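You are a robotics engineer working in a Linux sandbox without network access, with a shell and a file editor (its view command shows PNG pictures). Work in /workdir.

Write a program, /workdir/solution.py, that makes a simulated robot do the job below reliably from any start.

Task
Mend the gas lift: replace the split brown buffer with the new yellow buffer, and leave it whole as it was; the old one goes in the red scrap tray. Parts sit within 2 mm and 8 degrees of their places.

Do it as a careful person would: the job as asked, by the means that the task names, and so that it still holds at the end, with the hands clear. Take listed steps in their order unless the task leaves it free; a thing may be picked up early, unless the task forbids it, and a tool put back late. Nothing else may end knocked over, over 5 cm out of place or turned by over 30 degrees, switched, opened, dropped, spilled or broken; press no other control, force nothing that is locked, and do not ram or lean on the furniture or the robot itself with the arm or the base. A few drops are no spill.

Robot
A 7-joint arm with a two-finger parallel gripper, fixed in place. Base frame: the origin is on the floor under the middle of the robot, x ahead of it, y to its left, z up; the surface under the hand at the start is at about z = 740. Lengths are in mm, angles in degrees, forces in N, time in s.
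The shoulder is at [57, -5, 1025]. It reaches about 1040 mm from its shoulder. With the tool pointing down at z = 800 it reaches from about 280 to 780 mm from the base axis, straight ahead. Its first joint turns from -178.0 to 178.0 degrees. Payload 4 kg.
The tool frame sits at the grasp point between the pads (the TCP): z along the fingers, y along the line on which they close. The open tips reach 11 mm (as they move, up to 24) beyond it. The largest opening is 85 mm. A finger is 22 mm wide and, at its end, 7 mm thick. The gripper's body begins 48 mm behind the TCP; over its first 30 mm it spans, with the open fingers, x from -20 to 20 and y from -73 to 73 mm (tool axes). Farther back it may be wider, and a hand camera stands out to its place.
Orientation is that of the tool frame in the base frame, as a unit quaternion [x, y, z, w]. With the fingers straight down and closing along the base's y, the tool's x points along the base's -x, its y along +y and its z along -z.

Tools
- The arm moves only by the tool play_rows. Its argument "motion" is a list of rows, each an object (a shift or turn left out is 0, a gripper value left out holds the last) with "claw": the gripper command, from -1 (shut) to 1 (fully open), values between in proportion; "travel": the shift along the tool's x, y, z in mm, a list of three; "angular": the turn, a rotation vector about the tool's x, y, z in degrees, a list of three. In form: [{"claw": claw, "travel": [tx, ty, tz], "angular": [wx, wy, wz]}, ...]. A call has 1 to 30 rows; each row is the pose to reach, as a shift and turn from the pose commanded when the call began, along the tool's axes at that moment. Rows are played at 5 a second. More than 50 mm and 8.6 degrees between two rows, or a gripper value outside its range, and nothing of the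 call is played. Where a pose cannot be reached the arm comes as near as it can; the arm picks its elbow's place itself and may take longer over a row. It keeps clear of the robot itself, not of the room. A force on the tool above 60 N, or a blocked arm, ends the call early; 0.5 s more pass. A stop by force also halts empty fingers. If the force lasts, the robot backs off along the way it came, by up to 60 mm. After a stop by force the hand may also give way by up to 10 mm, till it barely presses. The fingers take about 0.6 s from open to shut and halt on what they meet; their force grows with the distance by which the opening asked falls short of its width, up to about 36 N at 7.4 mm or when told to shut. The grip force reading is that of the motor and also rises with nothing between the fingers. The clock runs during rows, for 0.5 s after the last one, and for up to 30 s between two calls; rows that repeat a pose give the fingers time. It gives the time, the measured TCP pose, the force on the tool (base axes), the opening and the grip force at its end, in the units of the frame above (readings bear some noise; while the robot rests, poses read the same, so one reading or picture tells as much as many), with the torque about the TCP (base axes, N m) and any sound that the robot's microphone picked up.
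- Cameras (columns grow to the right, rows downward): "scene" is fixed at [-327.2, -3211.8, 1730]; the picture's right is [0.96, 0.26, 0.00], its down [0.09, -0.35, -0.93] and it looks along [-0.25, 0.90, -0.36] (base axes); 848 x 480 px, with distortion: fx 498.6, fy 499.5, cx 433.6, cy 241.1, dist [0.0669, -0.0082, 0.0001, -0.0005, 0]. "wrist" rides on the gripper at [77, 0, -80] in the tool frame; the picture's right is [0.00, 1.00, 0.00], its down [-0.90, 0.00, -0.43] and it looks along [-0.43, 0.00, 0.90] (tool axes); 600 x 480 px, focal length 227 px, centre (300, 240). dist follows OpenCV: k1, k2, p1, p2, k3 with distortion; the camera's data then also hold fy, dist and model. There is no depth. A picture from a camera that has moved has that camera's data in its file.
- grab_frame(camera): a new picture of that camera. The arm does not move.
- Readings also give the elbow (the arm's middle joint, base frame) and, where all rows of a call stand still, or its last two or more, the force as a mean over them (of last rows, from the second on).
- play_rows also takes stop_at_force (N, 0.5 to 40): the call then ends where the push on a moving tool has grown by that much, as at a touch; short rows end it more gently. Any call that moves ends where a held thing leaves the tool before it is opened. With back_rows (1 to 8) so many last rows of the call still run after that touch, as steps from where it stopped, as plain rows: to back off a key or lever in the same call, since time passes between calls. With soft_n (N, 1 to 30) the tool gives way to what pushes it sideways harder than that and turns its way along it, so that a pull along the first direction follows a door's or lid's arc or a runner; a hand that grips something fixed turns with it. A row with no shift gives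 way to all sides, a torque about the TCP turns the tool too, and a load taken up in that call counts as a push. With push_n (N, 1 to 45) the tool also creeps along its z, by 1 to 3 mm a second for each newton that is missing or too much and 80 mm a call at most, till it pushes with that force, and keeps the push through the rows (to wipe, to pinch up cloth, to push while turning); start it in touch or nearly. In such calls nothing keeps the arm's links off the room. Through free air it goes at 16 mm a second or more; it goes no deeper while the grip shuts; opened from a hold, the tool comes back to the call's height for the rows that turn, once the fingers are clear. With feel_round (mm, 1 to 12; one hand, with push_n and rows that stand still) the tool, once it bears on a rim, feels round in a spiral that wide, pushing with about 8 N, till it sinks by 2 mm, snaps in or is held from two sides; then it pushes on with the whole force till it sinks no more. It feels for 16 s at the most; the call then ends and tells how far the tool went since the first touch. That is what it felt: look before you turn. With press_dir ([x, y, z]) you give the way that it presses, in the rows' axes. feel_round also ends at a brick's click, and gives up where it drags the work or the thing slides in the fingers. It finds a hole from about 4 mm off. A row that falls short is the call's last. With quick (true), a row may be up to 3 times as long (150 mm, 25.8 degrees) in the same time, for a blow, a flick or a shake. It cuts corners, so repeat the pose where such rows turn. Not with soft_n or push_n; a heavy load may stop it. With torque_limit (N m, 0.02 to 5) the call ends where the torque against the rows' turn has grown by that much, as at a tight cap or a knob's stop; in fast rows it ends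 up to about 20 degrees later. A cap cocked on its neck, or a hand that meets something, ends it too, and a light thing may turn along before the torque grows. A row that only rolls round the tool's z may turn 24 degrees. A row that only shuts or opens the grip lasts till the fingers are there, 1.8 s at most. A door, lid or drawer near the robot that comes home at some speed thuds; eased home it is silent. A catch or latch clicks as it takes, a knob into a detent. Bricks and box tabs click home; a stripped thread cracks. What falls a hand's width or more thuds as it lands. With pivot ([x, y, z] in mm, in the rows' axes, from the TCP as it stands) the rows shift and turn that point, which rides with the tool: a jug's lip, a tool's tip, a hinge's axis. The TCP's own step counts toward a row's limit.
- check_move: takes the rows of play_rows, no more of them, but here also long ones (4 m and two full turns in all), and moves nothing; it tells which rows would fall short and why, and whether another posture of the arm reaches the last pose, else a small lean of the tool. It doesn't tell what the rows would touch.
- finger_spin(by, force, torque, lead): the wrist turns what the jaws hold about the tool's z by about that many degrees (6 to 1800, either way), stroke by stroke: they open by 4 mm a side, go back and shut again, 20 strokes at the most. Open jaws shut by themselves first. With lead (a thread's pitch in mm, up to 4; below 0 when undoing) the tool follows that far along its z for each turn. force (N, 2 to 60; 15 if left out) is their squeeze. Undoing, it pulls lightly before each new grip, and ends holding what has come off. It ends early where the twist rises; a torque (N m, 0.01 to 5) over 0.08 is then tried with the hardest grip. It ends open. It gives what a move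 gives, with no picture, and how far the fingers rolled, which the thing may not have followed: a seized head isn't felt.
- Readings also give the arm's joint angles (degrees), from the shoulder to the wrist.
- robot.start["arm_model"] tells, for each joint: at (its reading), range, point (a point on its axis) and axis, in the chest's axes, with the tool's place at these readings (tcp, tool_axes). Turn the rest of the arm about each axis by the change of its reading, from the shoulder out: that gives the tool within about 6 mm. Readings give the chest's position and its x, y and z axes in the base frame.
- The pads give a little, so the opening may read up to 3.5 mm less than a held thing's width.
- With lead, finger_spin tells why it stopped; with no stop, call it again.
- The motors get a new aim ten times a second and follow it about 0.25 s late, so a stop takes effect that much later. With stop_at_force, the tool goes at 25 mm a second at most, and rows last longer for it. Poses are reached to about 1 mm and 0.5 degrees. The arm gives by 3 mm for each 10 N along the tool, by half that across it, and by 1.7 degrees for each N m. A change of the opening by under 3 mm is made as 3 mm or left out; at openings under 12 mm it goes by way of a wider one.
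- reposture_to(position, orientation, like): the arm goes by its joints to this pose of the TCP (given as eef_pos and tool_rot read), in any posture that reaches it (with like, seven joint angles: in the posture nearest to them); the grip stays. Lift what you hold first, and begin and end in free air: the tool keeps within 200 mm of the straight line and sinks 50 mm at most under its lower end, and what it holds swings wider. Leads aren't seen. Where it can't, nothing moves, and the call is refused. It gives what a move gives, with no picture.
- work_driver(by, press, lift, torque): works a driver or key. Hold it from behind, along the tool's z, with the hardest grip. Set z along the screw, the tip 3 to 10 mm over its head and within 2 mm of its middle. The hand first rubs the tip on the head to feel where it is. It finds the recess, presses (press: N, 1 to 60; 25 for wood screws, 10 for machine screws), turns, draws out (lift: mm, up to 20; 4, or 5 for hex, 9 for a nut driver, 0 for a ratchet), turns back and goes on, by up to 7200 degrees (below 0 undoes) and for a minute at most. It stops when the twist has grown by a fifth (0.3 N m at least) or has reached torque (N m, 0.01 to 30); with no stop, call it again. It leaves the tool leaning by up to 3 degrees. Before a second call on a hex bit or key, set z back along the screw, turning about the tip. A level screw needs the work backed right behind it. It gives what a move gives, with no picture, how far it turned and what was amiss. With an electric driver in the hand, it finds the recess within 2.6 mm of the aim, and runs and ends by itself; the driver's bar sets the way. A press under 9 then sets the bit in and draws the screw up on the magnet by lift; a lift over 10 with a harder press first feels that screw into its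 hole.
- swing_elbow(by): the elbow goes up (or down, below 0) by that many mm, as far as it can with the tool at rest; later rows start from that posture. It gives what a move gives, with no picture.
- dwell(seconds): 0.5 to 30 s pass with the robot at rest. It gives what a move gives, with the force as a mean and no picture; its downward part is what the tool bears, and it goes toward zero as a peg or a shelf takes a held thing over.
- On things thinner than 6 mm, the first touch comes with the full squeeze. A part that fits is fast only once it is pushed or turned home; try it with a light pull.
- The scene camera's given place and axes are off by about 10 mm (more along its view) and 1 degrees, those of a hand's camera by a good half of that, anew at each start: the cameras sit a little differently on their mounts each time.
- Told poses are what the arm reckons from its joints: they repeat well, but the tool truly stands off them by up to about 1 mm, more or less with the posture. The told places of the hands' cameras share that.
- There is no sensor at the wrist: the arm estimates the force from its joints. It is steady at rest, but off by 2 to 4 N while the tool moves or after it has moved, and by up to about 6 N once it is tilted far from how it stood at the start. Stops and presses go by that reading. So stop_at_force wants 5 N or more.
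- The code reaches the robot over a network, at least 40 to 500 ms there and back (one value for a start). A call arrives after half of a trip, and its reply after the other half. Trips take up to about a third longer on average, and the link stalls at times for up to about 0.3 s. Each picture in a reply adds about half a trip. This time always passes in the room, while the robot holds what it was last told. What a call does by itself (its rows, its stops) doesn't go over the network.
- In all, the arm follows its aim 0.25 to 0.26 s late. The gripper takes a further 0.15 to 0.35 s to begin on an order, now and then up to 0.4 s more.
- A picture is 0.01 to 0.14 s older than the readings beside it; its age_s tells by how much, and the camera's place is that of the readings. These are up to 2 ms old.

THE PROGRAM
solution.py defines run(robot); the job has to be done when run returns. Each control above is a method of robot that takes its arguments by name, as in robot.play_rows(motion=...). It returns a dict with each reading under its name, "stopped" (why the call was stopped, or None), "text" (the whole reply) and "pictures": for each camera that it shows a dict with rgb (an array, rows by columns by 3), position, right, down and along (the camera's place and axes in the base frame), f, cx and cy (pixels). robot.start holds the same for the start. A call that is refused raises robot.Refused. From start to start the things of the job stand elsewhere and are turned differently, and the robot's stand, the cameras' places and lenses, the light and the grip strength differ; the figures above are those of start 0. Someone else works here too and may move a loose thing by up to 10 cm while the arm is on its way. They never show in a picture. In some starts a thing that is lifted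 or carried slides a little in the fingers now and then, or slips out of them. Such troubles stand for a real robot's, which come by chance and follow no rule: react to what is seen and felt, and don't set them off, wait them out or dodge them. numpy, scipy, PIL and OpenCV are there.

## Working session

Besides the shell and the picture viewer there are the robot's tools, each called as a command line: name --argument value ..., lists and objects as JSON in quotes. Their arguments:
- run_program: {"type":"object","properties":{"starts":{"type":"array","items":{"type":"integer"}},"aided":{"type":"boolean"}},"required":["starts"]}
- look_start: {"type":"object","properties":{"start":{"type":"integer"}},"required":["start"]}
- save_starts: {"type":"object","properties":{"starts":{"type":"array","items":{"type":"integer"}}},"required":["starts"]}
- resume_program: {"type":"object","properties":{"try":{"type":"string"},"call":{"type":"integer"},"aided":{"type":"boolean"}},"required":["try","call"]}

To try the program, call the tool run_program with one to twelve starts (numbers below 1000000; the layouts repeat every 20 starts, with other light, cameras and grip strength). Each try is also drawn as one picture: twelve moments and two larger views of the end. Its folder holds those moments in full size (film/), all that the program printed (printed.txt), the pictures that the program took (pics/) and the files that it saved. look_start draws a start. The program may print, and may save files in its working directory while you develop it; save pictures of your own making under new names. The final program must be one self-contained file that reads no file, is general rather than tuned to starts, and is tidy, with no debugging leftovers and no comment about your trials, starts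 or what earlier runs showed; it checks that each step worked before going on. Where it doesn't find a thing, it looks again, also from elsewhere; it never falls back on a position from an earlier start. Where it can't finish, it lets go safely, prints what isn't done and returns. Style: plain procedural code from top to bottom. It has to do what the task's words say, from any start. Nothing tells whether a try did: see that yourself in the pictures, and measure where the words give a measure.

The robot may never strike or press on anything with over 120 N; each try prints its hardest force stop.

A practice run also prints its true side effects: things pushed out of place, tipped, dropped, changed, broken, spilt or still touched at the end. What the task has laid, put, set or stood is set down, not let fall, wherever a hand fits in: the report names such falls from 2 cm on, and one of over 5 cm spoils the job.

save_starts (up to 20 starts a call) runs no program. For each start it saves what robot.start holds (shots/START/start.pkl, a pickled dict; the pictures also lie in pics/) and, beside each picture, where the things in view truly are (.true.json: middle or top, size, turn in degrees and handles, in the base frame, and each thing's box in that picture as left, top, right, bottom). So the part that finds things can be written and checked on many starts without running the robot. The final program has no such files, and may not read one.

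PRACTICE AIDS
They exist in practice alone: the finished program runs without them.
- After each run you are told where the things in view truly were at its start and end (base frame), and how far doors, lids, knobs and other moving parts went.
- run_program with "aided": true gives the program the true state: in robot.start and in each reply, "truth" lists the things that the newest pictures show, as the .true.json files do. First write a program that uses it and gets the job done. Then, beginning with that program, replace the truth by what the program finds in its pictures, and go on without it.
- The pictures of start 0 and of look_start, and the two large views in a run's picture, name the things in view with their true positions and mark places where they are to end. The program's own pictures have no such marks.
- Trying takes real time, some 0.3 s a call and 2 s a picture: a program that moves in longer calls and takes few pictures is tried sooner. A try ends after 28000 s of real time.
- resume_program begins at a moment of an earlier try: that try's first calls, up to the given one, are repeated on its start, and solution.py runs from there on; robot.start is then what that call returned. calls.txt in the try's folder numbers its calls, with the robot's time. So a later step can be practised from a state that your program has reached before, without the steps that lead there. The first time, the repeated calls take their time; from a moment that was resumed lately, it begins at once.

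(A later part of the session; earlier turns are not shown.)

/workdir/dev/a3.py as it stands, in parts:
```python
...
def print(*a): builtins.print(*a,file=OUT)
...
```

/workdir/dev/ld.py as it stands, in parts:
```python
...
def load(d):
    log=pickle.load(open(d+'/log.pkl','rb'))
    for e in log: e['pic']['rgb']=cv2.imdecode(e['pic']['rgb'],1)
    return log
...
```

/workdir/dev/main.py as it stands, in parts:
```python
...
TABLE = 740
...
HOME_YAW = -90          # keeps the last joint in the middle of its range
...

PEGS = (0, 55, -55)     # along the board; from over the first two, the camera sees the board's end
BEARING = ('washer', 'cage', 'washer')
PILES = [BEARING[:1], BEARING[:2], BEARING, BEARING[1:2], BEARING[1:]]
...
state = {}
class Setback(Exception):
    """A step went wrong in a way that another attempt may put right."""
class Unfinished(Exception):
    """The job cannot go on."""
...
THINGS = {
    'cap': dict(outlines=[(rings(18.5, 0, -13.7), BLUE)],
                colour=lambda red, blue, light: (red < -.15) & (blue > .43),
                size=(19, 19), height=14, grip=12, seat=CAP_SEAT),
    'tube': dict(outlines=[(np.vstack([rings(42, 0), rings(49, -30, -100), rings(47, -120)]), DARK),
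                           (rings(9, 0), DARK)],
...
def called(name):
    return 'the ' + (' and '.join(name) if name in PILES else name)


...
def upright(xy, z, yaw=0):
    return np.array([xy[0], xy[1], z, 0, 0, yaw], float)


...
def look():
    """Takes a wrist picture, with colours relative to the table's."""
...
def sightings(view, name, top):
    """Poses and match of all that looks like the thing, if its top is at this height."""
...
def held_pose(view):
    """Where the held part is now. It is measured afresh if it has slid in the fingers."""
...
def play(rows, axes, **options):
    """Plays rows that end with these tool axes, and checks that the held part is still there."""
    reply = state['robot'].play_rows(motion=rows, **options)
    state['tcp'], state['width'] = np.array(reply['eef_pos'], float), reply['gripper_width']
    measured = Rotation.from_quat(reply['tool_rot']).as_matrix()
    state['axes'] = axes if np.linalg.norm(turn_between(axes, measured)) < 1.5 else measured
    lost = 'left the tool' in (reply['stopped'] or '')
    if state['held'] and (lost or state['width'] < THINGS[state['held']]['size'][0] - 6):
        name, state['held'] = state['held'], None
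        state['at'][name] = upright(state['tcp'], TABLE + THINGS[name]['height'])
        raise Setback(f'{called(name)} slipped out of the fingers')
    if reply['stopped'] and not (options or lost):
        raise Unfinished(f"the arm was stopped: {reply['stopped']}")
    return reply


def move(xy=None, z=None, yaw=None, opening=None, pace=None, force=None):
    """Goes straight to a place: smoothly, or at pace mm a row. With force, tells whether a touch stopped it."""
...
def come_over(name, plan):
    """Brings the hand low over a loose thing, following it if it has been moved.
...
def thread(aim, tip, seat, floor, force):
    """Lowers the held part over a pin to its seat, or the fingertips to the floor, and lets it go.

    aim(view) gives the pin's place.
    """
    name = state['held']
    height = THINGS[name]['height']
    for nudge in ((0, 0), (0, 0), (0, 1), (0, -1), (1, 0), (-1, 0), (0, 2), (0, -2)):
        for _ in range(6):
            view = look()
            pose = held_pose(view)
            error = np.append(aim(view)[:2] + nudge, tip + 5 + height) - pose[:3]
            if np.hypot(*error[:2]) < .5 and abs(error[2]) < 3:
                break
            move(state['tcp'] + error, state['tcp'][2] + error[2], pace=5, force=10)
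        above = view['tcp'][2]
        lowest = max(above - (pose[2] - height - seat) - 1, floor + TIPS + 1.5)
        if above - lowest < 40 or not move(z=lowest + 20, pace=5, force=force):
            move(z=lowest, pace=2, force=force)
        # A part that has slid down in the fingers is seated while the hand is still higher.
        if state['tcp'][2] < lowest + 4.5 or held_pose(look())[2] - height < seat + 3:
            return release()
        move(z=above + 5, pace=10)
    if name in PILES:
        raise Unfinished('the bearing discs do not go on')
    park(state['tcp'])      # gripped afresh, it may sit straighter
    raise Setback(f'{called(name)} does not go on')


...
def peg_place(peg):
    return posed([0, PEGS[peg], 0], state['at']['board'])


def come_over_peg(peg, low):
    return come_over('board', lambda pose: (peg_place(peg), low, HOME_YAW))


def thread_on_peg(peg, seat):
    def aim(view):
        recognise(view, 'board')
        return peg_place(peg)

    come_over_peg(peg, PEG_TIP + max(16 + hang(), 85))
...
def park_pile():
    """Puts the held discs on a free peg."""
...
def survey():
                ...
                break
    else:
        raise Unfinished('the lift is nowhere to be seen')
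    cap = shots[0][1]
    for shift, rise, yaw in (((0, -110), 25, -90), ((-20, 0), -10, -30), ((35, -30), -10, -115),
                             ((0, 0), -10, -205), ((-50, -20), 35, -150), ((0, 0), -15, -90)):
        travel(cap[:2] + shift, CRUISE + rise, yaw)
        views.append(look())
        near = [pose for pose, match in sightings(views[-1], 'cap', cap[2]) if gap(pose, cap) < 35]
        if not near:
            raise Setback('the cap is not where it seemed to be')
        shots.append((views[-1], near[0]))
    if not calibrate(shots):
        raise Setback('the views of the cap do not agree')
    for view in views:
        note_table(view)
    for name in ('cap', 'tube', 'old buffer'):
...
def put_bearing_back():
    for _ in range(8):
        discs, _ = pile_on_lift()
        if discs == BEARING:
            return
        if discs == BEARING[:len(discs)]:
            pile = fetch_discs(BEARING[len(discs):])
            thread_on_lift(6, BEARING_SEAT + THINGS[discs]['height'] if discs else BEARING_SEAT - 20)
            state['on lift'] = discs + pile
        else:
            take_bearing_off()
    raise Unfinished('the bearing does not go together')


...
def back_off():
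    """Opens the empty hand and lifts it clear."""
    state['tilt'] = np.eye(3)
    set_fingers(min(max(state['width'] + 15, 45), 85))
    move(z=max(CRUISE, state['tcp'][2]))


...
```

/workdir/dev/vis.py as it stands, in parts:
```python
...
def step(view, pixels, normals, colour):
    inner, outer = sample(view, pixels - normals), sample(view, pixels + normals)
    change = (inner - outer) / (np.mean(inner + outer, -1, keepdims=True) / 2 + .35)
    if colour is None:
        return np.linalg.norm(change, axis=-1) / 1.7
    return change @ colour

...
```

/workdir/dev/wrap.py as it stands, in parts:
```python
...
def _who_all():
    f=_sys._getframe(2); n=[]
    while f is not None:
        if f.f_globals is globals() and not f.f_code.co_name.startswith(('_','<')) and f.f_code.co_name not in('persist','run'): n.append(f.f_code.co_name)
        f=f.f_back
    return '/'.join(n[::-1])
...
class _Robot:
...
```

View /tmp/m.png

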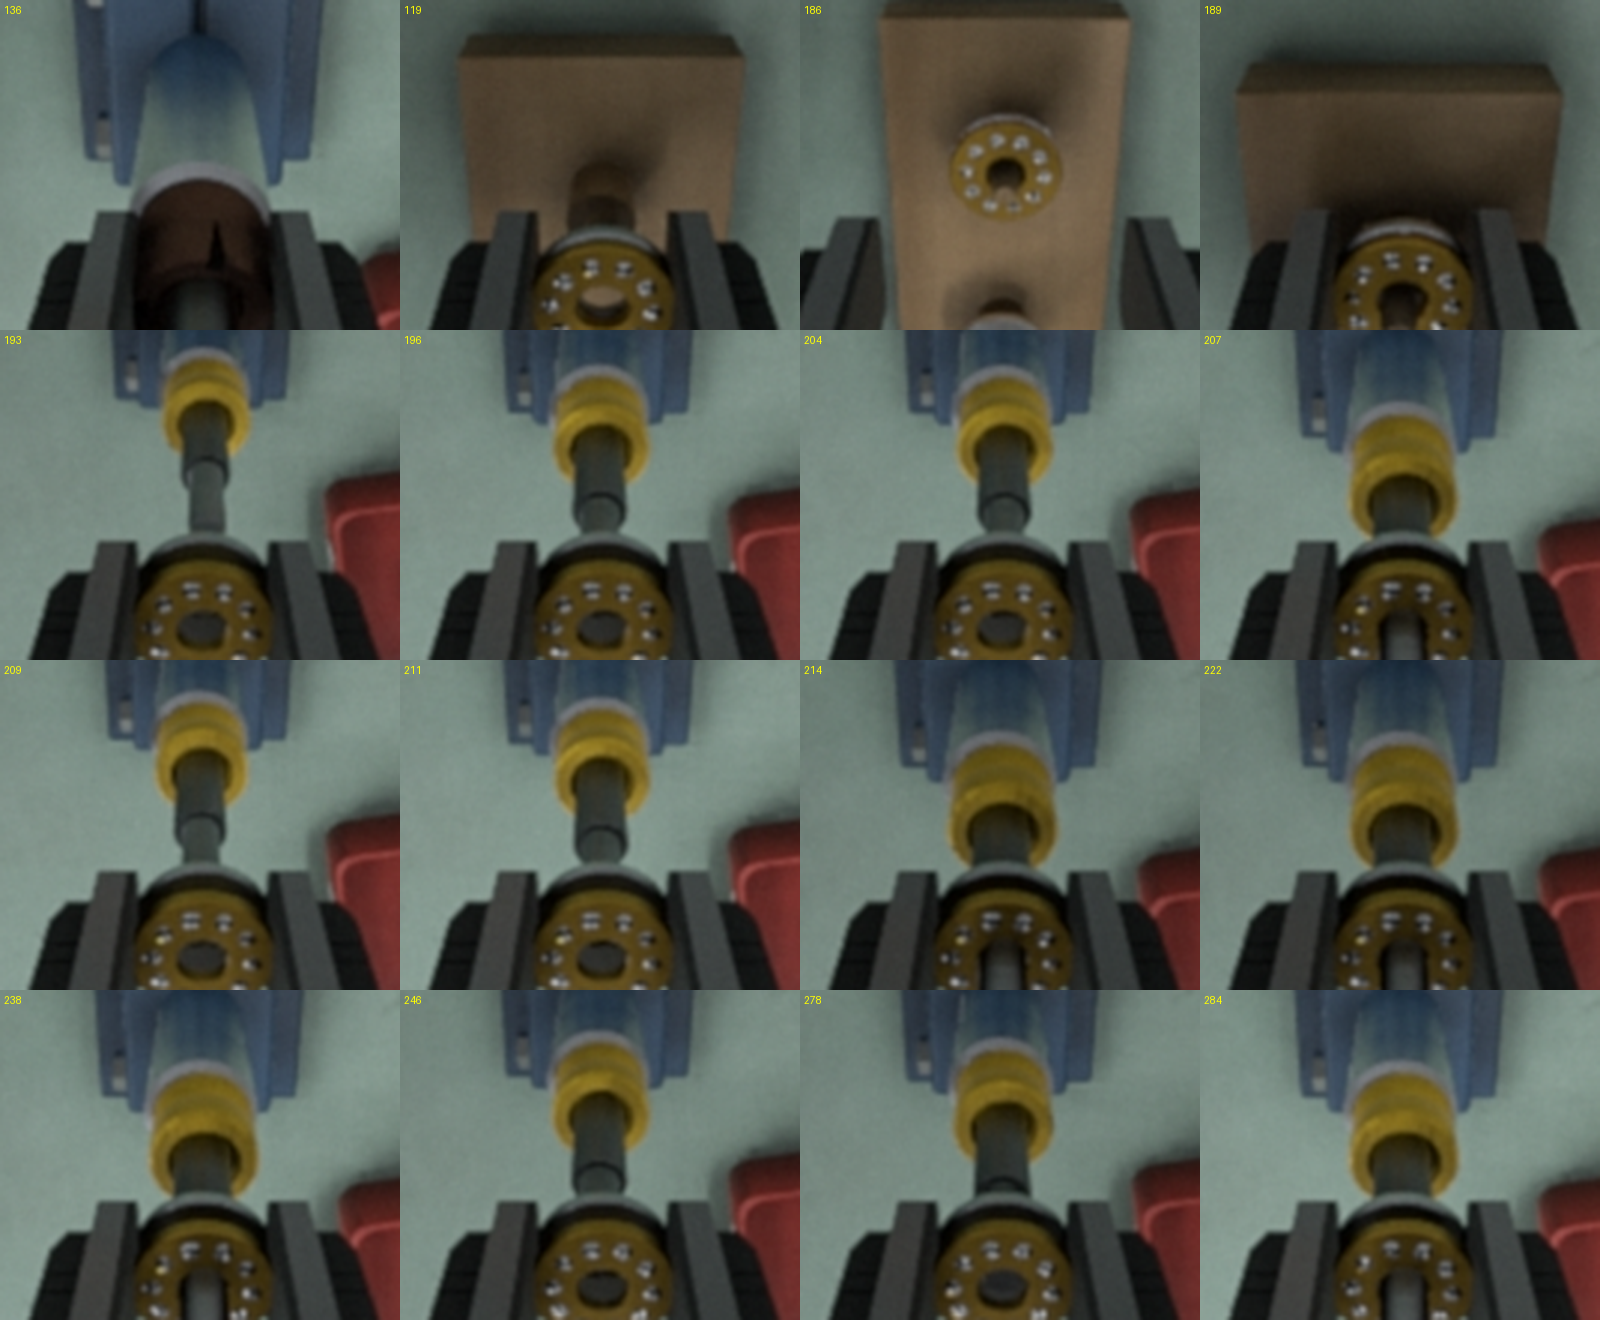

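```bash
cd /workdir; cat dev/wrap.py; grep -l "left the tool" runs/*/log.txt runs/*/printed.txt 2>/dev/null | wc -l; grep -h "left the tool" runs/*/log.txt 2>/dev/null | cut -c1-260 | head -40; cat dev/mk.py
```

```text
# ======== development logging
import io as _io, pickle as _pk, traceback as _tb, sys as _sys, time as _time
_L={}
def _p(*a): print(*a,file=_L['out'])
def _r(v): return np.round(np.asarray(v,float),2).tolist() if v is not None else None
def _who():
    f=_sys._getframe(2); n=[]
    while f is not None and len(n)<6:
        if not f.f_code.co_name.startswith(('_','<')) and f.f_code.co_name not in('play','persist','run','look') and f.f_globals is globals(): n.append(f.f_code.co_name)
        f=f.f_back
    return '/'.join(n[::-1])
def _who_all():
    f=_sys._getframe(2); n=[]
    while f is not None:
        if f.f_globals is globals() and not f.f_code.co_name.startswith(('_','<')) and f.f_code.co_name not in('persist','run'): n.append(f.f_code.co_name)
        f=f.f_back
    return '/'.join(n[::-1])
_DROPS=[]
_LAST=None
class _Robot:
    def __init__(s,r): s.r=r; s.start=r.start; s.Refused=r.Refused
    def __getattr__(s,k):
        def call(**kw):
            if k=='play_rows' and _L['drop'] and state['held'] and _L['drop'][0] in _who_all() and len(kw['motion'])>=5 and len(kw)==1 and np.hypot(*kw['motion'][-1]['travel'][:2])>40:
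                rows=kw['motion']; n=int(len(rows)*_L['rng'].uniform(.3,.9)); op=(state['width']+12)/42.5-1; _L['drop']=None
                rows=[dict(q,claw=op) if i>=n-2 else q for i,q in enumerate(rows[:n+2])]
                rows+=[rows[-1]]*2+[dict(rows[-1],claw=-1)]*6; kw['motion']=rows[:30]; _p('TEST DROP',state['held']); print('TEST DROP',state['held'],_who_all()[:60])
            r=getattr(s.r,k)(**kw)
            if k=='grab_frame':
                pic=dict(r['pictures']['wrist']); pic['rgb']=cv2.imencode('.jpg',pic['rgb'],[cv2.IMWRITE_JPEG_QUALITY,98,cv2.IMWRITE_JPEG_SAMPLING_FACTOR,cv2.IMWRITE_JPEG_SAMPLING_FACTOR_444])[1]
                st={a:(b.copy() if hasattr(b,'copy') else b) for a,b in state.items() if a not in('robot','bare')}
                _L['log'].append(dict(tag=_who(),pic=pic,state=st,truth=r.get('truth'))); _p('PIC',len(_L['log'])-1,_who())
            elif k!='check_move':
                ex={a:b for a,b in r.items() if a=='heard' or 'reach' in a}
                _p(' ',_who(),r['t'],r['eef_pos'],'F',r['wrist_force'],'w',r['gripper_width'],'g',r['grip_force'],(r['stopped'] or '')[:60],ex or '')
            return r
        return call
def _trace(name,fmt):
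    f=globals()[name]
    def _g(*a,**k):
        r=f(*a,**k); _p('   >',name,fmt(a,r)); return r
    globals()[name]=_g
_fit0=fit
def fit(*a,**k):
    r=_fit0(*a,**k); _L['q'].append(round(float(r[1]),2)); return r
def _q():
    q=_L['q'][-8:]; _L['q']=[]; return q
_trace('on_lift',lambda a,r:(a[1],True if r else None,_q()))
_trace('recognise',lambda a,r:(a[1],r,_r(state['at'].get(a[1])),_q()))
_trace('pile_at',lambda a,r:(r[0],None if r[1] is None else _r(r[1][:2]-a[1][:2]),_q()))
_trace('held_pose',lambda a,r:(state['held'],_r(r[:3]),'grasp',_r(state['axes']@state['grasp']),_q()))
_trace('take',lambda a,r:(a[0],'grasp',_r(state['axes']@state['grasp']),'vs',_r(a[1][:3]-state['tcp']),_q()))
_trace('calibrate',lambda a,r:(r,len(a[0]),_r(state['mount']),_r(state['lift']),_r(state['tcp from camera']),_q()))
_trace('free_spot',lambda a,r:_r(r))
_trace('clear_yaw',lambda a,r:(_r(a[0]),r))
def _init(s,*a):
    Exception.__init__(s,*a); _p('!!',type(s).__name__,*a); print('!!',type(s).__name__,*a)
Setback.__init__=_init; Unfinished.__init__=_init
_run=run
def run(robot):
    _L.update(out=_io.StringIO(),log=[],q=[]); t=_time.process_time()
    _L['rng']=np.random.default_rng(int(sum(p['rgb'].sum() for p in robot.start['pictures'].values()))); _L['drop']=[_DROPS[_L['rng'].integers(len(_DROPS))]] if _DROPS else None
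    if _LAST:
        def _stop(): raise Unfinished('test ends')
        globals()[_LAST]=_stop
    try: _run(_Robot(robot))
    except Exception: print(_tb.format_exc()[-1500:]); _p(_tb.format_exc())
    _p('cpu',_time.process_time()-t)
    _L['log'][-1]['bare']=state['bare']
    _pk.dump(_L['log'],open('log.pkl','wb')); open('log.txt','w').write(_L['out'].getvalue())
26
move 62.5 [555.6, 100.2, 1017.8] F [-0.9, 1.1, 0.7] w 21.3 g 2.8 stopped in row 5: the held thing left the tool; the commanded pose is now the measured one  [('r tube', [0.4, -0.2, -165.8], 0)] J [6.4, 28.7, -8.2, 74.0, 4.0, 77.7, 75.5]
  put_tube_back/put_on_lift/thread_on_lift/thread/move 308.3 [556.6, 153.0, 1030.5] F [-1.5, 0.0, -1.2] w 0.0 g 17.5 stopped in row 1: the held thing left the tool; the commande {'heard': 'thud'}
  put_tube_back/put_on_lift/thread_on_lift/carry/travel/move 283.7 [420.5, 380.5, 1037.8] F [-0.8, -0.3, 0.2] w 25.2 g 3.5 stopped in row 7: the held thing left the tool; the commande {'heard': 'thud'}
  put_tube_back/put_on_lift/thread_on_lift/carry/travel/move 261.0 [379.0, 320.5, 989.9] F [-1.6, 0.1, 0.2] w 4.9 g 2.8 stopped in row 5: the held thing left the tool; the commande 
  put_tube_back/put_on_lift/thread_on_lift/carry/travel/move 279.5 [420.4, 380.1, 998.3] F [-1.3, -0.3, 0.2] w 0.0 g 3.7 stopped in row 6: the held thing left the tool; the commande 
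  park_tube/park/carry/travel/move 200.3 [379.9, 380.0, 930.0] F [-0.2, -0.7, -1.9] w 28.4 g 2.3 stopped in row 3: the held thing left the tool; the commande 
  come_over/search_for/stand_tube_up/carry/travel/move 228.2 [259.7, 280.3, 859.0] F [0.9, -3.3, -0.3] w 38.3 g 0.1 stopped in row 13: the held thing left the tool; the command {'heard': 'thud'}
  thread_on_peg/come_over_peg/come_over/carry/travel/move 98.3 [606.9, 49.2, 961.7] F [1.5, 0.2, -1.3] w 4.8 g 2.8 stopped in row 5: the held thing left the tool; the commande 
  fit_new_buffer/put_on_lift/thread_on_lift/carry/travel/move 326.6 [546.4, -99.1, 869.8] F [1.4, -2.3, -0.5] w 0.0 g 19.6 stopped in row 7: the held thing left the tool; the commande 
  put_bearing_back/thread_on_lift/carry/travel/move 429.4 [391.9, 206.0, 803.5] F [1.7, 0.0, -1.9] w 0.0 g 22.1 stopped in row 3: the held thing left the tool; the commande 
  put_bearing_back/fetch_discs/fetch/take/set_fingers 432.6 [529.6, 235.5, 763.9] F [0.6, -1.0, 3.1] w 0.0 g 27.8 stopped in row 1: the held thing left the tool; the commande 
!! Unfinished the arm was stopped: stopped in row 1: the held thing left the tool; the commanded pose is now the measured one
  test 433.4 [530.0, 235.6, 766.0] F [1.6, -0.7, 2.3] w 0.0 g 27.4 stopped in row 1: the held thing left the tool; the commande 
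  test 446.8 [546.9, 236.9, 780.2] F [-0.3, -1.8, -0.8] w 0.0 g 26.9 stopped in row 3: the held thing left the tool; the commande 
  test 458.8 [545.9, 236.2, 781.6] F [-0.3, -1.9, 0.3] w 0.0 g 23.9 stopped in row 3: the held thing left the tool; the commande 
  test 470.4 [547.6, 237.4, 766.4] F [1.5, -1.6, 1.5] w 0.0 g 24.1 stopped in row 1: the held thing left the tool; the commande 
  test 471.2 [547.5, 237.2, 774.4] F [0.2, -0.9, -0.1] w 0.0 g 24.9 stopped in row 2: the held thing left the tool; the commande 
  test 481.2 [550.2, 237.1, 766.5] F [0.4, -1.7, 1.9] w 0.0 g 24.5 stopped in row 1: the held thing left the tool; the commande 
  test 505.0 [539.7, 237.7, 780.7] F [-0.8, -0.6, -0.8] w 0.0 g 27.1 stopped in row 3: the held thing left the tool; the commande 
  test 516.8 [539.9, 238.3, 781.4] F [0.5, -2.5, -1.5] w 0.0 g 23.8 stopped in row 3: the held thing left the tool; the commande 
  test 528.2 [541.4, 238.0, 766.5] F [0.9, -3.3, 1.6] w 0.0 g 24.5 stopped in row 1: the held thing left the tool; the commande 
  test 529.2 [541.0, 237.8, 782.8] F [0.6, -1.3, -0.9] w 0.0 g 27.4 stopped in row 3: the held thing left the tool; the commande 
  test 435.6 [529.5, 235.8, 766.9] F [0.9, -0.9, 1.4] w 0.0 g 27.5 stopped in row 2: the held thing left the tool; the commande 
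  test 498.6 [545.9, 237.2, 766.4] F [0.3, -1.9, 1.2] w 20.4 g 0.0 stopped in row 6: the held thing left the tool; the commande 
  test 514.1 [549.4, 236.9, 780.4] F [1.5, -2.0, 0.3] w 18.1 g 0.0 stopped in row 3: the held thing left the tool; the commande 
  test 540.5 [554.3, 237.8, 766.6] F [0.1, -2.1, 0.3] w 20.0 g 0.1 stopped in row 2: the held thing left the tool; the commande 
  test 554.3 [552.1, 238.8, 768.5] F [1.2, -2.3, -0.3] w 0.0 g 27.5 stopped in row 4: the held thing left the tool; the commande 
  test 637.6 [597.3, 241.8, 766.8] F [0.6, -1.7, 1.4] w 19.6 g 0.0 stopped in row 2: the held thing left the tool; the commande 
  put_bearing_back/thread_on_lift/carry/travel/move 488.7 [562.7, 250.8, 789.5] F [1.3, 0.0, -0.5] w 0.0 g 31.4 stopped in row 3: the held thing left the tool; the commande 
  put_bearing_back/thread_on_lift/carry/travel/move 517.5 [587.8, 253.2, 809.8] F [0.1, 1.7, -2.2] w 0.0 g 30.6 stopped in row 4: the held thing left the tool; the commande 
  park_tube/park/carry/travel/move 134.7 [387.1, 220.6, 930.7] F [-0.4, -1.0, 0.9] w 0.7 g 2.8 stopped in row 10: the held thing left the tool; the command {'heard': 'thud'}
  fit_new_buffer/put_on_lift/thread_on_lift/carry/travel/move 221.9 [569.4, 131.1, 977.9] F [-0.8, -1.3, -0.4] w 0.0 g 18.0 stopped in row 4: the held thing left the tool; the commande {'heard': 'thud'}
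  take_cap_off/park/set_down/move 94.7 [480.1, 140.2, 804.1] F [-3.2, -0.9, -1.7] w 0.0 g 31.1 stopped in row 10: the held thing left the tool; the command 
  scrap_old_buffer/come_over/carry/travel/move 212.3 [621.4, -74.6, 977.7] F [0.1, 1.3, 0.0] w 0.0 g 29.5 stopped in row 16: the held thing left the tool; the command {'heard': 'thud'}
  put_tube_back/put_on_lift/thread_on_lift/carry/travel/move 333.3 [520.0, 260.8, 1005.5] F [-0.2, 1.0, 2.0] w 38.4 g 1.2 stopped in row 12: the held thing left the tool; the command {'heard': 'thud'}
  test/carry/travel/move 422.6 [356.4, 561.0, 914.3] F [3.4, 0.5, -2.3] w 2.6 g 2.4 stopped in row 6: the held thing left the tool; the commande 
  test/fetch/come_over/search_for/stand_tube_up/move 764.3 [374.3, 368.7, 855.3] F [1.1, -2.2, 0.2] w 37.1 g 2.7 stopped in row 1: the held thing left the tool; the commande 
  come_over/search_for/stand_tube_up/carry/travel/move 925.7 [809.4, -183.4, 1003.8] F [1.7, -0.1, 1.1] w 16.0 g 2.9 stopped in row 14: the held thing left the tool; the command {'heard': 'thud'}
  test/fetch/come_over/search_for/stand_tube_up/move 1049.2 [364.9, 267.8, 855.4] F [-1.4, 1.9, 0.4] w 38.7 g 0.0 stopped in row 8: the held thing left the tool; the commande {'heard': 'thud'}
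  test/park/carry/travel/move 1357.4 [379.8, -33.4, 922.7] F [-1.0, 0.5, -0.5] w 27.5 g 2.4 stopped in row 6: the held thing left the tool; the commande 
"""python mk.py RUN PIC testfile : builds solution.py for resume_program at picture PIC"""
import sys,pickle,base64,zlib
d,k=sys.argv[1],int(sys.argv[2]); log=pickle.load(open(f'/workdir/runs/{d}/log.pkl','rb'))
st=dict(log[k]['state'],bare=log[-1]['bare'])
calls=[l.split()[0] for l in open(f'/workdir/runs/{d}/calls.txt') if 'grab_frame' in l]
src=open('/workdir/dev/main.py').read()+open('/workdir/dev/wrap.py').read()
src+=f"\nimport base64,zlib\n_ST=_pk.loads(zlib.decompress(base64.b64decode({base64.b64encode(zlib.compress(pickle.dumps(st)))!r})))\n"
src+=open(sys.argv[3]).read()+"\ndef _run(robot):\n    state.update(_ST); state['robot']=robot; test()\n"
open('/workdir/solution.py','w').write(src); print('call',calls[k],log[k]['tag'])
```

```bash
cd /workdir; python - <<'E'
s=open('dev/main.py').read()
def rep(a,b):
    global s
    assert s.count(a)==1,a
    s=s.replace(a,b)
rep("""        # A part that has slid down in the fingers is seated while the hand is still higher.
        if state['tcp'][2] < lowest + 4.5 or held_pose(look())[2] - height < seat + 3:
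""","""        # A part that has slid down in the fingers is seated while the hand is still higher.
        slack = 8 if name in PILES else 3       # the lowest disc of a pile can slide on its own
        if state['tcp'][2] < lowest + 4.5 or held_pose(look())[2] - height < seat + slack:
""")
rep("""    lost = 'left the tool' in (reply['stopped'] or '')
    if state['held'] and (lost or state['width'] < THINGS[state['held']]['size'][0] - 6):
        name, state['held'] = state['held'], None
        state['at'][name] = upright(state['tcp'], TABLE + THINGS[name]['height'])
        raise Setback(f'{called(name)} slipped out of the fingers')
""","""    name, lost = state['held'], 'left the tool' in (reply['stopped'] or '')
    empty = name and state['width'] < THINGS[name]['size'][0] - 6
    if lost and name in PILES and len(name) > 1 and not empty:
        state['held'] = name[1:]
        raise Setback(f'{called(name[:1])} slipped out from under the other discs')
    if empty or name and lost:
        state['held'], state['at'][name] = None, upright(state['tcp'], TABLE + THINGS[name]['height'])
        raise Setback(f'{called(name)} slipped out of the fingers')
""")
rep('''    """Opens the empty hand and lifts it clear."""
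''','''    """Opens the hand and lifts it clear. What is left of a pile goes on a peg first."""
    if state['held']:
        park_pile()
''')
rep("""    for _ in range(8):
        try:
            return step()
        except Setback as setback:
            reason = str(setback)
            back_off()
    raise Unfinished(reason)
""","""    for attempt in range(8):
        try:
            if attempt:
                back_off()
            return step()
        except Setback as setback:
            reason = str(setback)
    raise Unfinished(reason)
""")
rep("near = [pose for pose, match in sightings(views[-1], 'cap', cap[2])","near = [pose for pose, _ in sightings(views[-1], 'cap', cap[2])")
open('dev/main.py','w').write(s)
E
cat > /tmp/t_split.py <<'E'

# test: only the cage is taken off its peg, and a slip-out of the washer is reported during the carry
_take1=take
_T={'armed':0}
def take(name,pose,offset=0):
    if name==BEARING[:2] and 'put_bearing_back' in _who_all() and not _T['armed']:
        _T['armed']=1; _take1(name,pose,np.array([0,0,10.8]))
    else: _take1(name,pose,offset)
_ga=_Robot.__getattr__
def _ga2(s,k):
    f=_ga(s,k)
    def _call(**kw):
        r=f(**kw)
        if k=='play_rows' and _T['armed']==1 and 'carry' in _who_all():
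            _T['armed']=2; r=dict(r,stopped='the held thing left the tool'); print('TEST washer gone')
        return r
    return _call
_Robot.__getattr__=_ga2
E
cat dev/main.py dev/wrap.py /tmp/t_split.py > solution.py; python -c "import ast;ast.parse(open('solution.py').read())"; awk 'length>120' dev/main.py | wc -l
```

```text
0
```

run_program --starts '[92003,92004,92010]' --aided true

```text
start 92003: the program ran to its end; ended at 370 s after 218 calls; force stops 0; side effects: none; picture: runs/059_start92003/film.png
truly, at the start (base frame, mm): yellow buffer middle [688.0, 191.0, 751.0], turned 122.0 degrees; outer tube middle [606.0, 150.0, 852.0], turned -90.0 degrees; retaining cap middle [606.0, 150.0, 920.0], turned -90.0 degrees; scrap top [726.0, 6.0, 744.0], turned -80.0 degrees
truly, at the end (base frame, mm): yellow buffer middle [606.0, 149.0, 861.0], turned -137.0 degrees; ball cage middle [460.0, 40.0, 744.0], turned -78.0 degrees; outer tube middle [420.0, 381.0, 800.0], turned -90.0 degrees; retaining cap middle [440.0, 160.0, 747.0], turned -90.0 degrees; split brown buffer middle [729.0, 6.0, 755.0], turned -165.0 degrees; scrap top [726.0, 6.0, 744.0], turned -80.0 degrees; red scrap tray middle [726.0, 6.0, 757.0], turned -80.0 degrees; parking board middle [576.0, 371.0, 759.0], turned -88.0 degrees
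!! Setback the fingers did not close on the washer and cage
TEST washer gone
!! Setback the washer slipped out from under the other discs
!! Unfinished the board does not stay in sight
Stopped because the board does not stay in sight. Not done: put bearing back, put tube back, put cap back, press cap home.

start 92004: the program ran to its end; ended at 452 s after 218 calls; force stops 0; side effects: none; picture: runs/059_start92004/film.png
truly, at the start (base frame, mm): yellow buffer middle [683.0, -45.0, 751.0], turned -165.0 degrees; outer tube middle [706.0, 50.0, 852.0], turned -90.0 degrees; scrap top [917.0, -81.0, 744.0], turned -75.0 degrees
truly, at the end (base frame, mm): yellow buffer middle [706.0, 50.0, 861.0], turned -167.0 degrees; ball cage middle [560.0, -61.0, 742.0], turned -82.0 degrees; outer tube middle [521.0, 281.0, 800.0], turned -90.0 degrees; retaining cap middle [541.0, 60.0, 747.0], turned -90.0 degrees; split brown buffer middle [919.0, -79.0, 755.0], turned 177.0 degrees; scrap top [918.0, -82.0, 744.0], turned -75.0 degrees; parking board middle [676.0, 270.0, 759.0], turned -90.0 degrees; red scrap tray middle [918.0, -82.0, 757.0], turned -75.0 degrees
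TEST washer gone
!! Setback the washer slipped out from under the other discs
!! Unfinished the board does not stay in sight
Stopped because the board does not stay in sight. Not done: put bearing back, put tube back, put cap back, press cap home.

start 92010: the program ran to its end; ended at 464 s after 318 calls; force stops 0; side effects: none; picture: runs/059_start92010/film.png
truly, at the start (base frame, mm): yellow buffer middle [646.0, -157.0, 751.0], turned -10.0 degrees; outer tube middle [606.0, 50.0, 852.0], turned -90.0 degrees; scrap top [763.0, -102.0, 744.0], turned -113.0 degrees
truly, at the end (base frame, mm): yellow buffer middle [606.0, 51.0, 861.0], turned 30.0 degrees; ball cage middle [606.0, 50.0, 907.0], turned -90.0 degrees; outer tube middle [421.0, 281.0, 800.0], turned -90.0 degrees; retaining cap middle [441.0, 60.0, 747.0], turned -77.0 degrees; split brown buffer middle [766.0, -104.0, 755.0], turned -30.0 degrees; scrap top [763.0, -102.0, 744.0], turned -113.0 degrees; leaflet middle [768.0, 306.0, 873.0], turned -88.0 degrees; red scrap tray middle [763.0, -102.0, 757.0], turned -113.0 degrees; parking board middle [576.0, 270.0, 759.0], turned -90.0 degrees
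TEST washer gone
!! Setback the washer slipped out from under the other discs
!! Unfinished the cage is nowhere to be seen
Stopped because the cage is nowhere to be seen. Not done: put bearing back, put tube back, put cap back, press cap home.
```

```bash
cd /workdir/runs; for r in 059_start92004 059_start92010 059_start92003; do echo == $r; n=$(grep -n '!! Setback' $r/log.txt | head -1 | cut -d: -f1); tail -n +$((n-6)) $r/log.txt | grep -E '^PIC|>|!!' | cut -c1-170 | head -44; done
```

```text
== 059_start92004
PIC 54 put_bearing_back/fetch_discs/take/take
   > take (('washer', 'cage'), 'grasp', [0.12, -0.15, -20.89], 'vs', [0.78, 0.11, -20.89], [0.79])
!! Setback the washer slipped out from under the other discs
PIC 55 back_off/park_pile/thread_on_peg/come_over_peg/come_over
   > recognise ('board', False, [676.8, 270.15, 754.0, 0.0, 0.0, -0.0], [0.23, 0.23, 0.23, 0.09, 0.1])
PIC 56 back_off/park_pile/thread_on_peg/come_over_peg/come_over/search_for
   > recognise ('board', np.True_, [676.15, 270.06, 754.0, 0.0, 0.0, 0.05], [0.98, 0.98, 0.76, 0.6])
PIC 57 back_off/park_pile/thread_on_peg/come_over_peg/come_over
   > recognise ('board', False, [676.15, 270.06, 754.0, 0.0, 0.0, 0.05], [0.14, 0.27, 0.21, 0.15, 0.17])
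PIC 58 back_off/park_pile/thread_on_peg/come_over_peg/come_over/search_for
   > recognise ('board', np.True_, [676.22, 269.76, 754.0, 0.0, 0.0, -0.05], [0.98, 0.99, 0.81, 0.49])
PIC 59 back_off/park_pile/thread_on_peg/come_over_peg/come_over
   > recognise ('board', False, [676.22, 269.76, 754.0, 0.0, 0.0, -0.05], [0.16, 0.28, 0.29, 0.05, 0.21])
PIC 60 back_off/park_pile/thread_on_peg/come_over_peg/come_over/search_for
   > recognise ('board', np.True_, [676.44, 270.09, 754.0, 0.0, 0.0, 0.03], [0.99, 0.99, 0.78, 0.49])
PIC 61 back_off/park_pile/thread_on_peg/come_over_peg/come_over
   > recognise ('board', False, [676.44, 270.09, 754.0, 0.0, 0.0, 0.03], [0.2, 0.17, 0.31, 0.03, 0.23])
PIC 62 back_off/park_pile/thread_on_peg/come_over_peg/come_over/search_for
   > recognise ('board', np.True_, [676.38, 270.0, 754.0, 0.0, 0.0, -0.01], [0.98, 0.99, 0.8, 0.49])
PIC 63 back_off/park_pile/thread_on_peg/come_over_peg/come_over
   > recognise ('board', False, [676.38, 270.0, 754.0, 0.0, 0.0, -0.01], [0.18, 0.2, 0.18, 0.08, 0.08])
PIC 64 back_off/park_pile/thread_on_peg/come_over_peg/come_over/search_for
   > recognise ('board', np.True_, [676.51, 269.96, 754.0, 0.0, 0.0, 0.02], [0.98, 0.99, 0.81, 0.5])
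!! Unfinished the board does not stay in sight
   > free_spot [560.0, -60.0, 740.0]
PIC 65 let_go_safely/park
   > recognise (('cage',), np.True_, [560.47, -60.52, 744.0, 0.0, 0.0, 0.0], [0.89])
== 059_start92010
PIC 52 put_bearing_back/fetch_discs/take/take
   > take (('washer', 'cage'), 'grasp', [0.24, -0.68, -19.8], 'vs', [-0.11, -0.85, -19.8], [0.85])
!! Setback the washer slipped out from under the other discs
PIC 53 back_off/park_pile/thread_on_peg/come_over_peg/come_over
   > recognise ('board', np.True_, [576.04, 270.47, 754.0, 0.0, 0.0, 0.07], [0.88])
PIC 54 back_off/park_pile/thread_on_peg/come_over_peg/come_over
   > recognise ('board', np.True_, [575.89, 270.65, 754.0, 0.0, 0.0, 0.06], [0.98])
PIC 55 back_off/park_pile/thread_on_peg/thread
   > held_pose (('cage',), [576.19, 215.29, 842.5], 'grasp', [0.22, -0.53, -19.8], [0.84])
   > recognise ('board', np.True_, [575.9, 270.55, 754.0, 0.0, 0.0, 0.06], [0.98])
PIC 56 back_off/park_pile/thread_on_peg/thread
   > held_pose (('cage',), [575.92, 215.16, 787.41], 'grasp', [0.2, -0.65, -19.8], [0.9])
   > recognise ('board', False, [575.9, 270.55, 754.0, 0.0, 0.0, 0.06], [0.14, 0.11, 0.14, 0.14, 0.07])
PIC 57 back_off/park_pile
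   > pile_at (('cage',), [0.33, -1.7], [0.62, 0.76, 0.58, 0.62, 0.86])
PIC 58 put_bearing_back/pile_on_lift/look_at_lift
   > pile_at ((), None, [0.08, 0.05, 0.13, 0.07, 0.09])
PIC 59 put_bearing_back/fetch_discs/come_over_peg/come_over
   > recognise ('board', np.True_, [575.46, 270.7, 754.0, 0.0, 0.0, 0.07], [0.98])
PIC 60 put_bearing_back/fetch_discs/come_over_peg/come_over
   > recognise ('board', np.True_, [576.14, 270.46, 754.0, 0.0, 0.0, 0.08], [0.94])
   > pile_at (('cage',), [0.02, -1.51], [0.61, 0.73, 0.59, 0.64, 0.82])
PIC 61 put_bearing_back/fetch_discs/come_over_peg/come_over
   > recognise ('board', np.True_, [575.53, 270.91, 754.0, 0.0, 0.0, 0.11], [0.98])
PIC 62 put_bearing_back/fetch_discs/come_over_peg/come_over
   > recognise ('board', np.True_, [576.34, 270.57, 754.0, 0.0, 0.0, 0.09], [0.87])
   > pile_at ((), None, [0.2, 0.11, 0.19, 0.11, 0.19])
PIC 63 put_bearing_back/fetch_discs/come_over_peg/come_over
   > recognise ('board', np.True_, [575.3, 270.67, 754.0, 0.0, 0.0, 0.08], [0.98])
PIC 64 put_bearing_back/fetch_discs/come_over_peg/come_over
   > recognise ('board', np.True_, [576.35, 270.66, 754.0, 0.0, 0.0, 0.09], [0.94])
   > pile_at (('washer',), [-0.32, 0.38], [0.88, 0.26, 0.46, 0.43, 0.49])
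PIC 65 put_bearing_back/fetch_discs/take/take
   > take (('washer',), 'grasp', [0.15, -0.06, -13.63], 'vs', [0.01, 0.15, -13.63], [0.71])
PIC 66 put_bearing_back/thread_on_lift/thread
   > held_pose (('washer',), [607.26, 52.21, 944.95], 'grasp', [0.18, 0.26, -13.63], [0.9])
PIC 67 put_bearing_back/thread_on_lift/thread
   > held_pose (('washer',), [605.56, 51.31, 932.08], 'grasp', [0.18, 0.2, -13.63], [0.84])
PIC 68 put_bearing_back/thread_on_lift/thread
   > held_pose (('washer',), [607.18, 51.26, 930.54], 'grasp', [0.18, 0.2, -13.63], [0.78])
PIC 69 put_bearing_back/thread_on_lift/thread
   > held_pose (('washer',), [605.82, 51.26, 932.05], 'grasp', [0.19, 0.21, -13.63], [0.86])
PIC 70 put_bearing_back/thread_on_lift/thread
   > held_pose (('washer',), [605.79, 51.25, 931.75], 'grasp', [0.18, 0.2, -13.63], [0.84])
== 059_start92003
PIC 48 put_bearing_back/fetch_discs/come_over_peg/come_over
   > recognise ('board', np.True_, [576.15, 370.41, 754.0, 0.0, 0.0, -0.04], [0.94])
   > pile_at (('washer', 'cage'), [0.42, -0.23], [0.67, 0.84, 0.51, 0.78, 0.78])
!! Setback the fingers did not close on the washer and cage
PIC 49 put_bearing_back/pile_on_lift/look_at_lift
   > pile_at ((), None, [0.18, 0.14, 0.23, 0.11, 0.19])
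PIC 50 put_bearing_back/fetch_discs/come_over_peg/come_over
   > recognise ('board', np.True_, [575.29, 371.81, 754.0, 0.0, 0.0, 1.67], [0.99])
PIC 51 put_bearing_back/fetch_discs/come_over_peg/come_over
   > recognise ('board', np.True_, [575.78, 371.51, 754.0, 0.0, 0.0, 1.61], [0.87])
   > pile_at (('washer', 'cage'), [-0.71, 0.39], [0.57, 0.89, 0.62, 0.73, 0.83])
PIC 52 put_bearing_back/fetch_discs/take/take
   > take (('washer', 'cage'), 'grasp', [0.11, -0.29, -9.8], 'vs', [-0.46, -0.57, -9.8], [0.83])
!! Setback the washer slipped out from under the other discs
PIC 53 back_off/park_pile/thread_on_peg/come_over_peg/come_over
   > recognise ('board', False, [575.78, 371.51, 754.0, 0.0, 0.0, 1.61], [0.21, 0.26, 0.27, 0.12, 0.2])
PIC 54 back_off/park_pile/thread_on_peg/come_over_peg/come_over/search_for
   > recognise ('board', np.True_, [575.18, 371.37, 754.0, 0.0, 0.0, 1.53], [0.99, 1.0, 0.55, 0.5])
PIC 55 back_off/park_pile/thread_on_peg/come_over_peg/come_over
   > recognise ('board', False, [575.18, 371.37, 754.0, 0.0, 0.0, 1.53], [0.15, 0.19, 0.17, 0.18, 0.21])
PIC 56 back_off/park_pile/thread_on_peg/come_over_peg/come_over/search_for
   > recognise ('board', np.True_, [575.34, 371.47, 754.0, 0.0, 0.0, 1.61], [0.99, 0.99, 0.52, 0.5])
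PIC 57 back_off/park_pile/thread_on_peg/come_over_peg/come_over
   > recognise ('board', False, [575.34, 371.47, 754.0, 0.0, 0.0, 1.61], [0.24, 0.27, 0.26, 0.05, 0.06])
PIC 58 back_off/park_pile/thread_on_peg/come_over_peg/come_over/search_for
   > recognise ('board', np.True_, [575.13, 371.49, 754.0, 0.0, 0.0, 1.58], [1.0, 1.0, 0.52, 0.49])
PIC 59 back_off/park_pile/thread_on_peg/come_over_peg/come_over
   > recognise ('board', False, [575.13, 371.49, 754.0, 0.0, 0.0, 1.58], [0.22, 0.15, 0.19, 0.11, 0.14])
PIC 60 back_off/park_pile/thread_on_peg/come_over_peg/come_over/search_for
   > recognise ('board', np.True_, [575.35, 371.64, 754.0, 0.0, 0.0, 1.63], [0.99, 0.99, 0.49, 0.49])
PIC 61 back_off/park_pile/thread_on_peg/come_over_peg/come_over
   > recognise ('board', False, [575.35, 371.64, 754.0, 0.0, 0.0, 1.63], [0.24, 0.21, 0.17, 0.0, 0.24])
PIC 62 back_off/park_pile/thread_on_peg/come_over_peg/come_over/search_for
   > recognise ('board', np.True_, [575.25, 371.31, 754.0, 0.0, 0.0, 1.7], [0.99, 1.0, 0.55, 0.5])
!! Unfinished the board does not stay in sight
   > free_spot [460.0, 40.0, 740.0]
PIC 63 let_go_safely/park
   > recognise (('cage',), np.True_, [459.53, 38.88, 744.0, 0.0, 0.0, 0.0], [0.74])
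```

```bash
cd /workdir/runs; r=059_start92010; n=$(grep -n '^PIC 70' $r/log.txt | head -1 | cut -d: -f1); tail -n +$n $r/log.txt | grep -E 'pile_at|> take|!!|release|cage' | cut -c1-170 | head -30; cd $r; python - <<'E'
import pickle,cv2,numpy as np
from PIL import Image, ImageDraw
log=pickle.load(open('log.pkl','rb'))
ids=[k for k,e in enumerate(log) if k>=50 and ('look_at_lift' in e['tag'] or 'take' in e['tag'] or k in(51,57,62))][:12]
W=Image.new('RGB',(4*360,3*330))
for n,k in enumerate(ids):
    im=Image.fromarray(cv2.imdecode(log[k]['pic']['rgb'],1)).crop((240,205,360,315)).resize((360,330),Image.LANCZOS)
    ImageDraw.Draw(im).text((4,4),f"{k} {log[k]['tag'][-28:]}",fill=(255,255,0))
    W.paste(im,((n%4)*360,(n//4)*330))
W.save('/tmp/m.png')
E
```

```text
  put_bearing_back/thread_on_lift/thread/release/set_fingers 349.5 [605.7, 49.8, 914.6] F [-0.9, -0.5, -1.2] w 42.5 g 0.2  
   > pile_at (('washer',), [-0.03, 0.2], [0.83, 0.29, 0.52, 0.44, 0.5])
   > pile_at (('cage',), [-0.1, -1.78], [0.54, 0.74, 0.55, 0.58, 0.84])
   > take (('cage',), 'grasp', [0.28, 0.09, -12.22], 'vs', [0.39, 0.45, -12.22], [0.78])
   > held_pose (('cage',), [606.81, 51.57, 948.02], 'grasp', [0.2, 0.18, -12.22], [0.91])
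   > held_pose (('cage',), [606.37, 51.79, 932.7], 'grasp', [0.22, 0.19, -12.22], [0.92])
   > held_pose (('cage',), [606.26, 50.89, 932.8], 'grasp', [0.22, 0.18, -12.22], [0.92])
   > held_pose (('cage',), [606.44, 50.99, 927.01], 'grasp', [0.23, 0.19, -12.22], [0.92])
   > held_pose (('cage',), [606.63, 50.8, 937.68], 'grasp', [0.25, 0.17, -12.22], [0.9])
   > held_pose (('cage',), [605.64, 50.99, 932.7], 'grasp', [0.22, 0.18, -12.22], [0.93])
   > held_pose (('cage',), [606.47, 50.78, 932.8], 'grasp', [0.22, 0.18, -12.22], [0.92])
   > held_pose (('cage',), [606.51, 50.68, 926.91], 'grasp', [0.21, 0.19, -12.22], [0.91])
   > held_pose (('cage',), [606.77, 50.65, 937.68], 'grasp', [0.2, 0.13, -12.22], [0.84])
   > held_pose (('cage',), [605.64, 52.23, 932.91], 'grasp', [0.21, 0.13, -12.22], [0.86])
   > held_pose (('cage',), [607.02, 52.04, 933.29], 'grasp', [0.2, 0.13, -12.22], [0.85])
   > held_pose (('cage',), [606.01, 51.75, 933.29], 'grasp', [0.22, 0.13, -12.22], [0.83])
   > held_pose (('cage',), [606.0, 51.98, 927.01], 'grasp', [0.26, 0.18, -12.22], [0.9])
   > held_pose (('cage',), [606.01, 51.95, 938.3], 'grasp', [0.21, 0.04, -12.22], [0.74])
   > held_pose (('cage',), [605.89, 49.89, 932.58], 'grasp', [0.19, 0.06, -12.22], [0.73])
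  put_bearing_back/thread_on_lift/thread/release/set_fingers 398.7 [606.1, 49.3, 928.1] F [-0.4, -1.2, -0.2] w 41.9 g 0.1  
   > pile_at (('washer',), [-0.08, 0.35], [0.69, 0.72, 0.92, 0.38, 0.63])
   > pile_at ((), None, [0.22, 0.1, 0.18, 0.1, 0.2])
   > pile_at ((), None, [0.23, 0.11, 0.2, 0.11, 0.2])
   > recognise ('cage', False, None, [0.45, 0.48])
   > recognise ('cage', False, None, [0.5, 0.45, 0.48, 0.38])
   > recognise ('cage', False, None, [0.37, 0.32, 0.39, 0.33])
   > recognise ('cage', False, None, [0.35, 0.47, 0.39, 0.52])
   > recognise ('cage', False, None, [0.42, 0.5, 0.41, 0.47])
   > recognise ('cage', False, None, [0.44, 0.46, 0.47, 0.46])
   > recognise ('cage', False, None, [])
```

View /tmp/m.png

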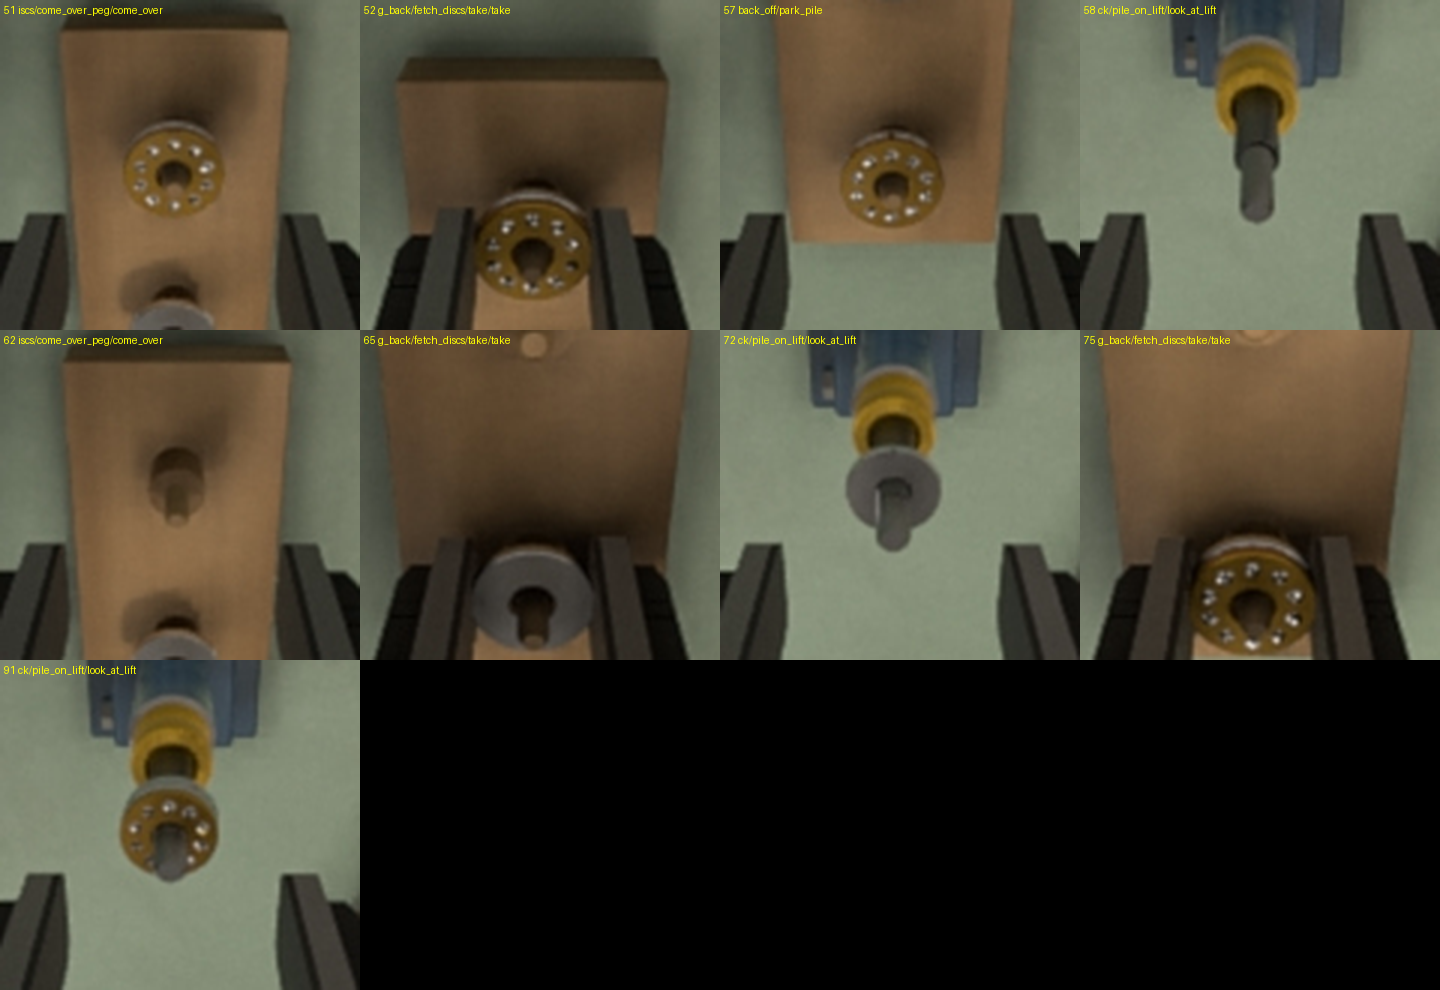

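```bash
cd /workdir; python - <<'E'
s=open('dev/main.py').read()
def rep(a,b):
    global s
    assert s.count(a)==1,a
    s=s.replace(a,b)
rep("""def come_over_peg(peg, low):
    return come_over('board', lambda pose: (peg_place(peg), low, HOME_YAW))
""","""def come_over_peg(peg, low):
    \"\"\"Brings the hand over a peg, and gives a picture. From over the last peg, too little of the board shows.\"\"\"
    last = peg == len(PEGS) - 1
    view = come_over('board', lambda pose: (peg_place(0 if last else peg), low, HOME_YAW))
    if last:
        move(peg_place(peg))
        view = look()
    return view
""")
rep("PEGS = (0, 55, -55)     # along the board; from over the first two, the camera sees the board's end","PEGS = (0, 55, -55)     # along the board")
open('dev/main.py','w').write(s)
E
cat > /tmp/t_peg.py <<'E'

_tb0=take_bearing_off
def take_bearing_off():
    state['on pegs'][1]=BEARING[:1]; _tb0()
E
cat dev/main.py dev/wrap.py /tmp/t_peg.py > solution.py; awk 'length>120' dev/main.py | wc -l
```

```text
0
```

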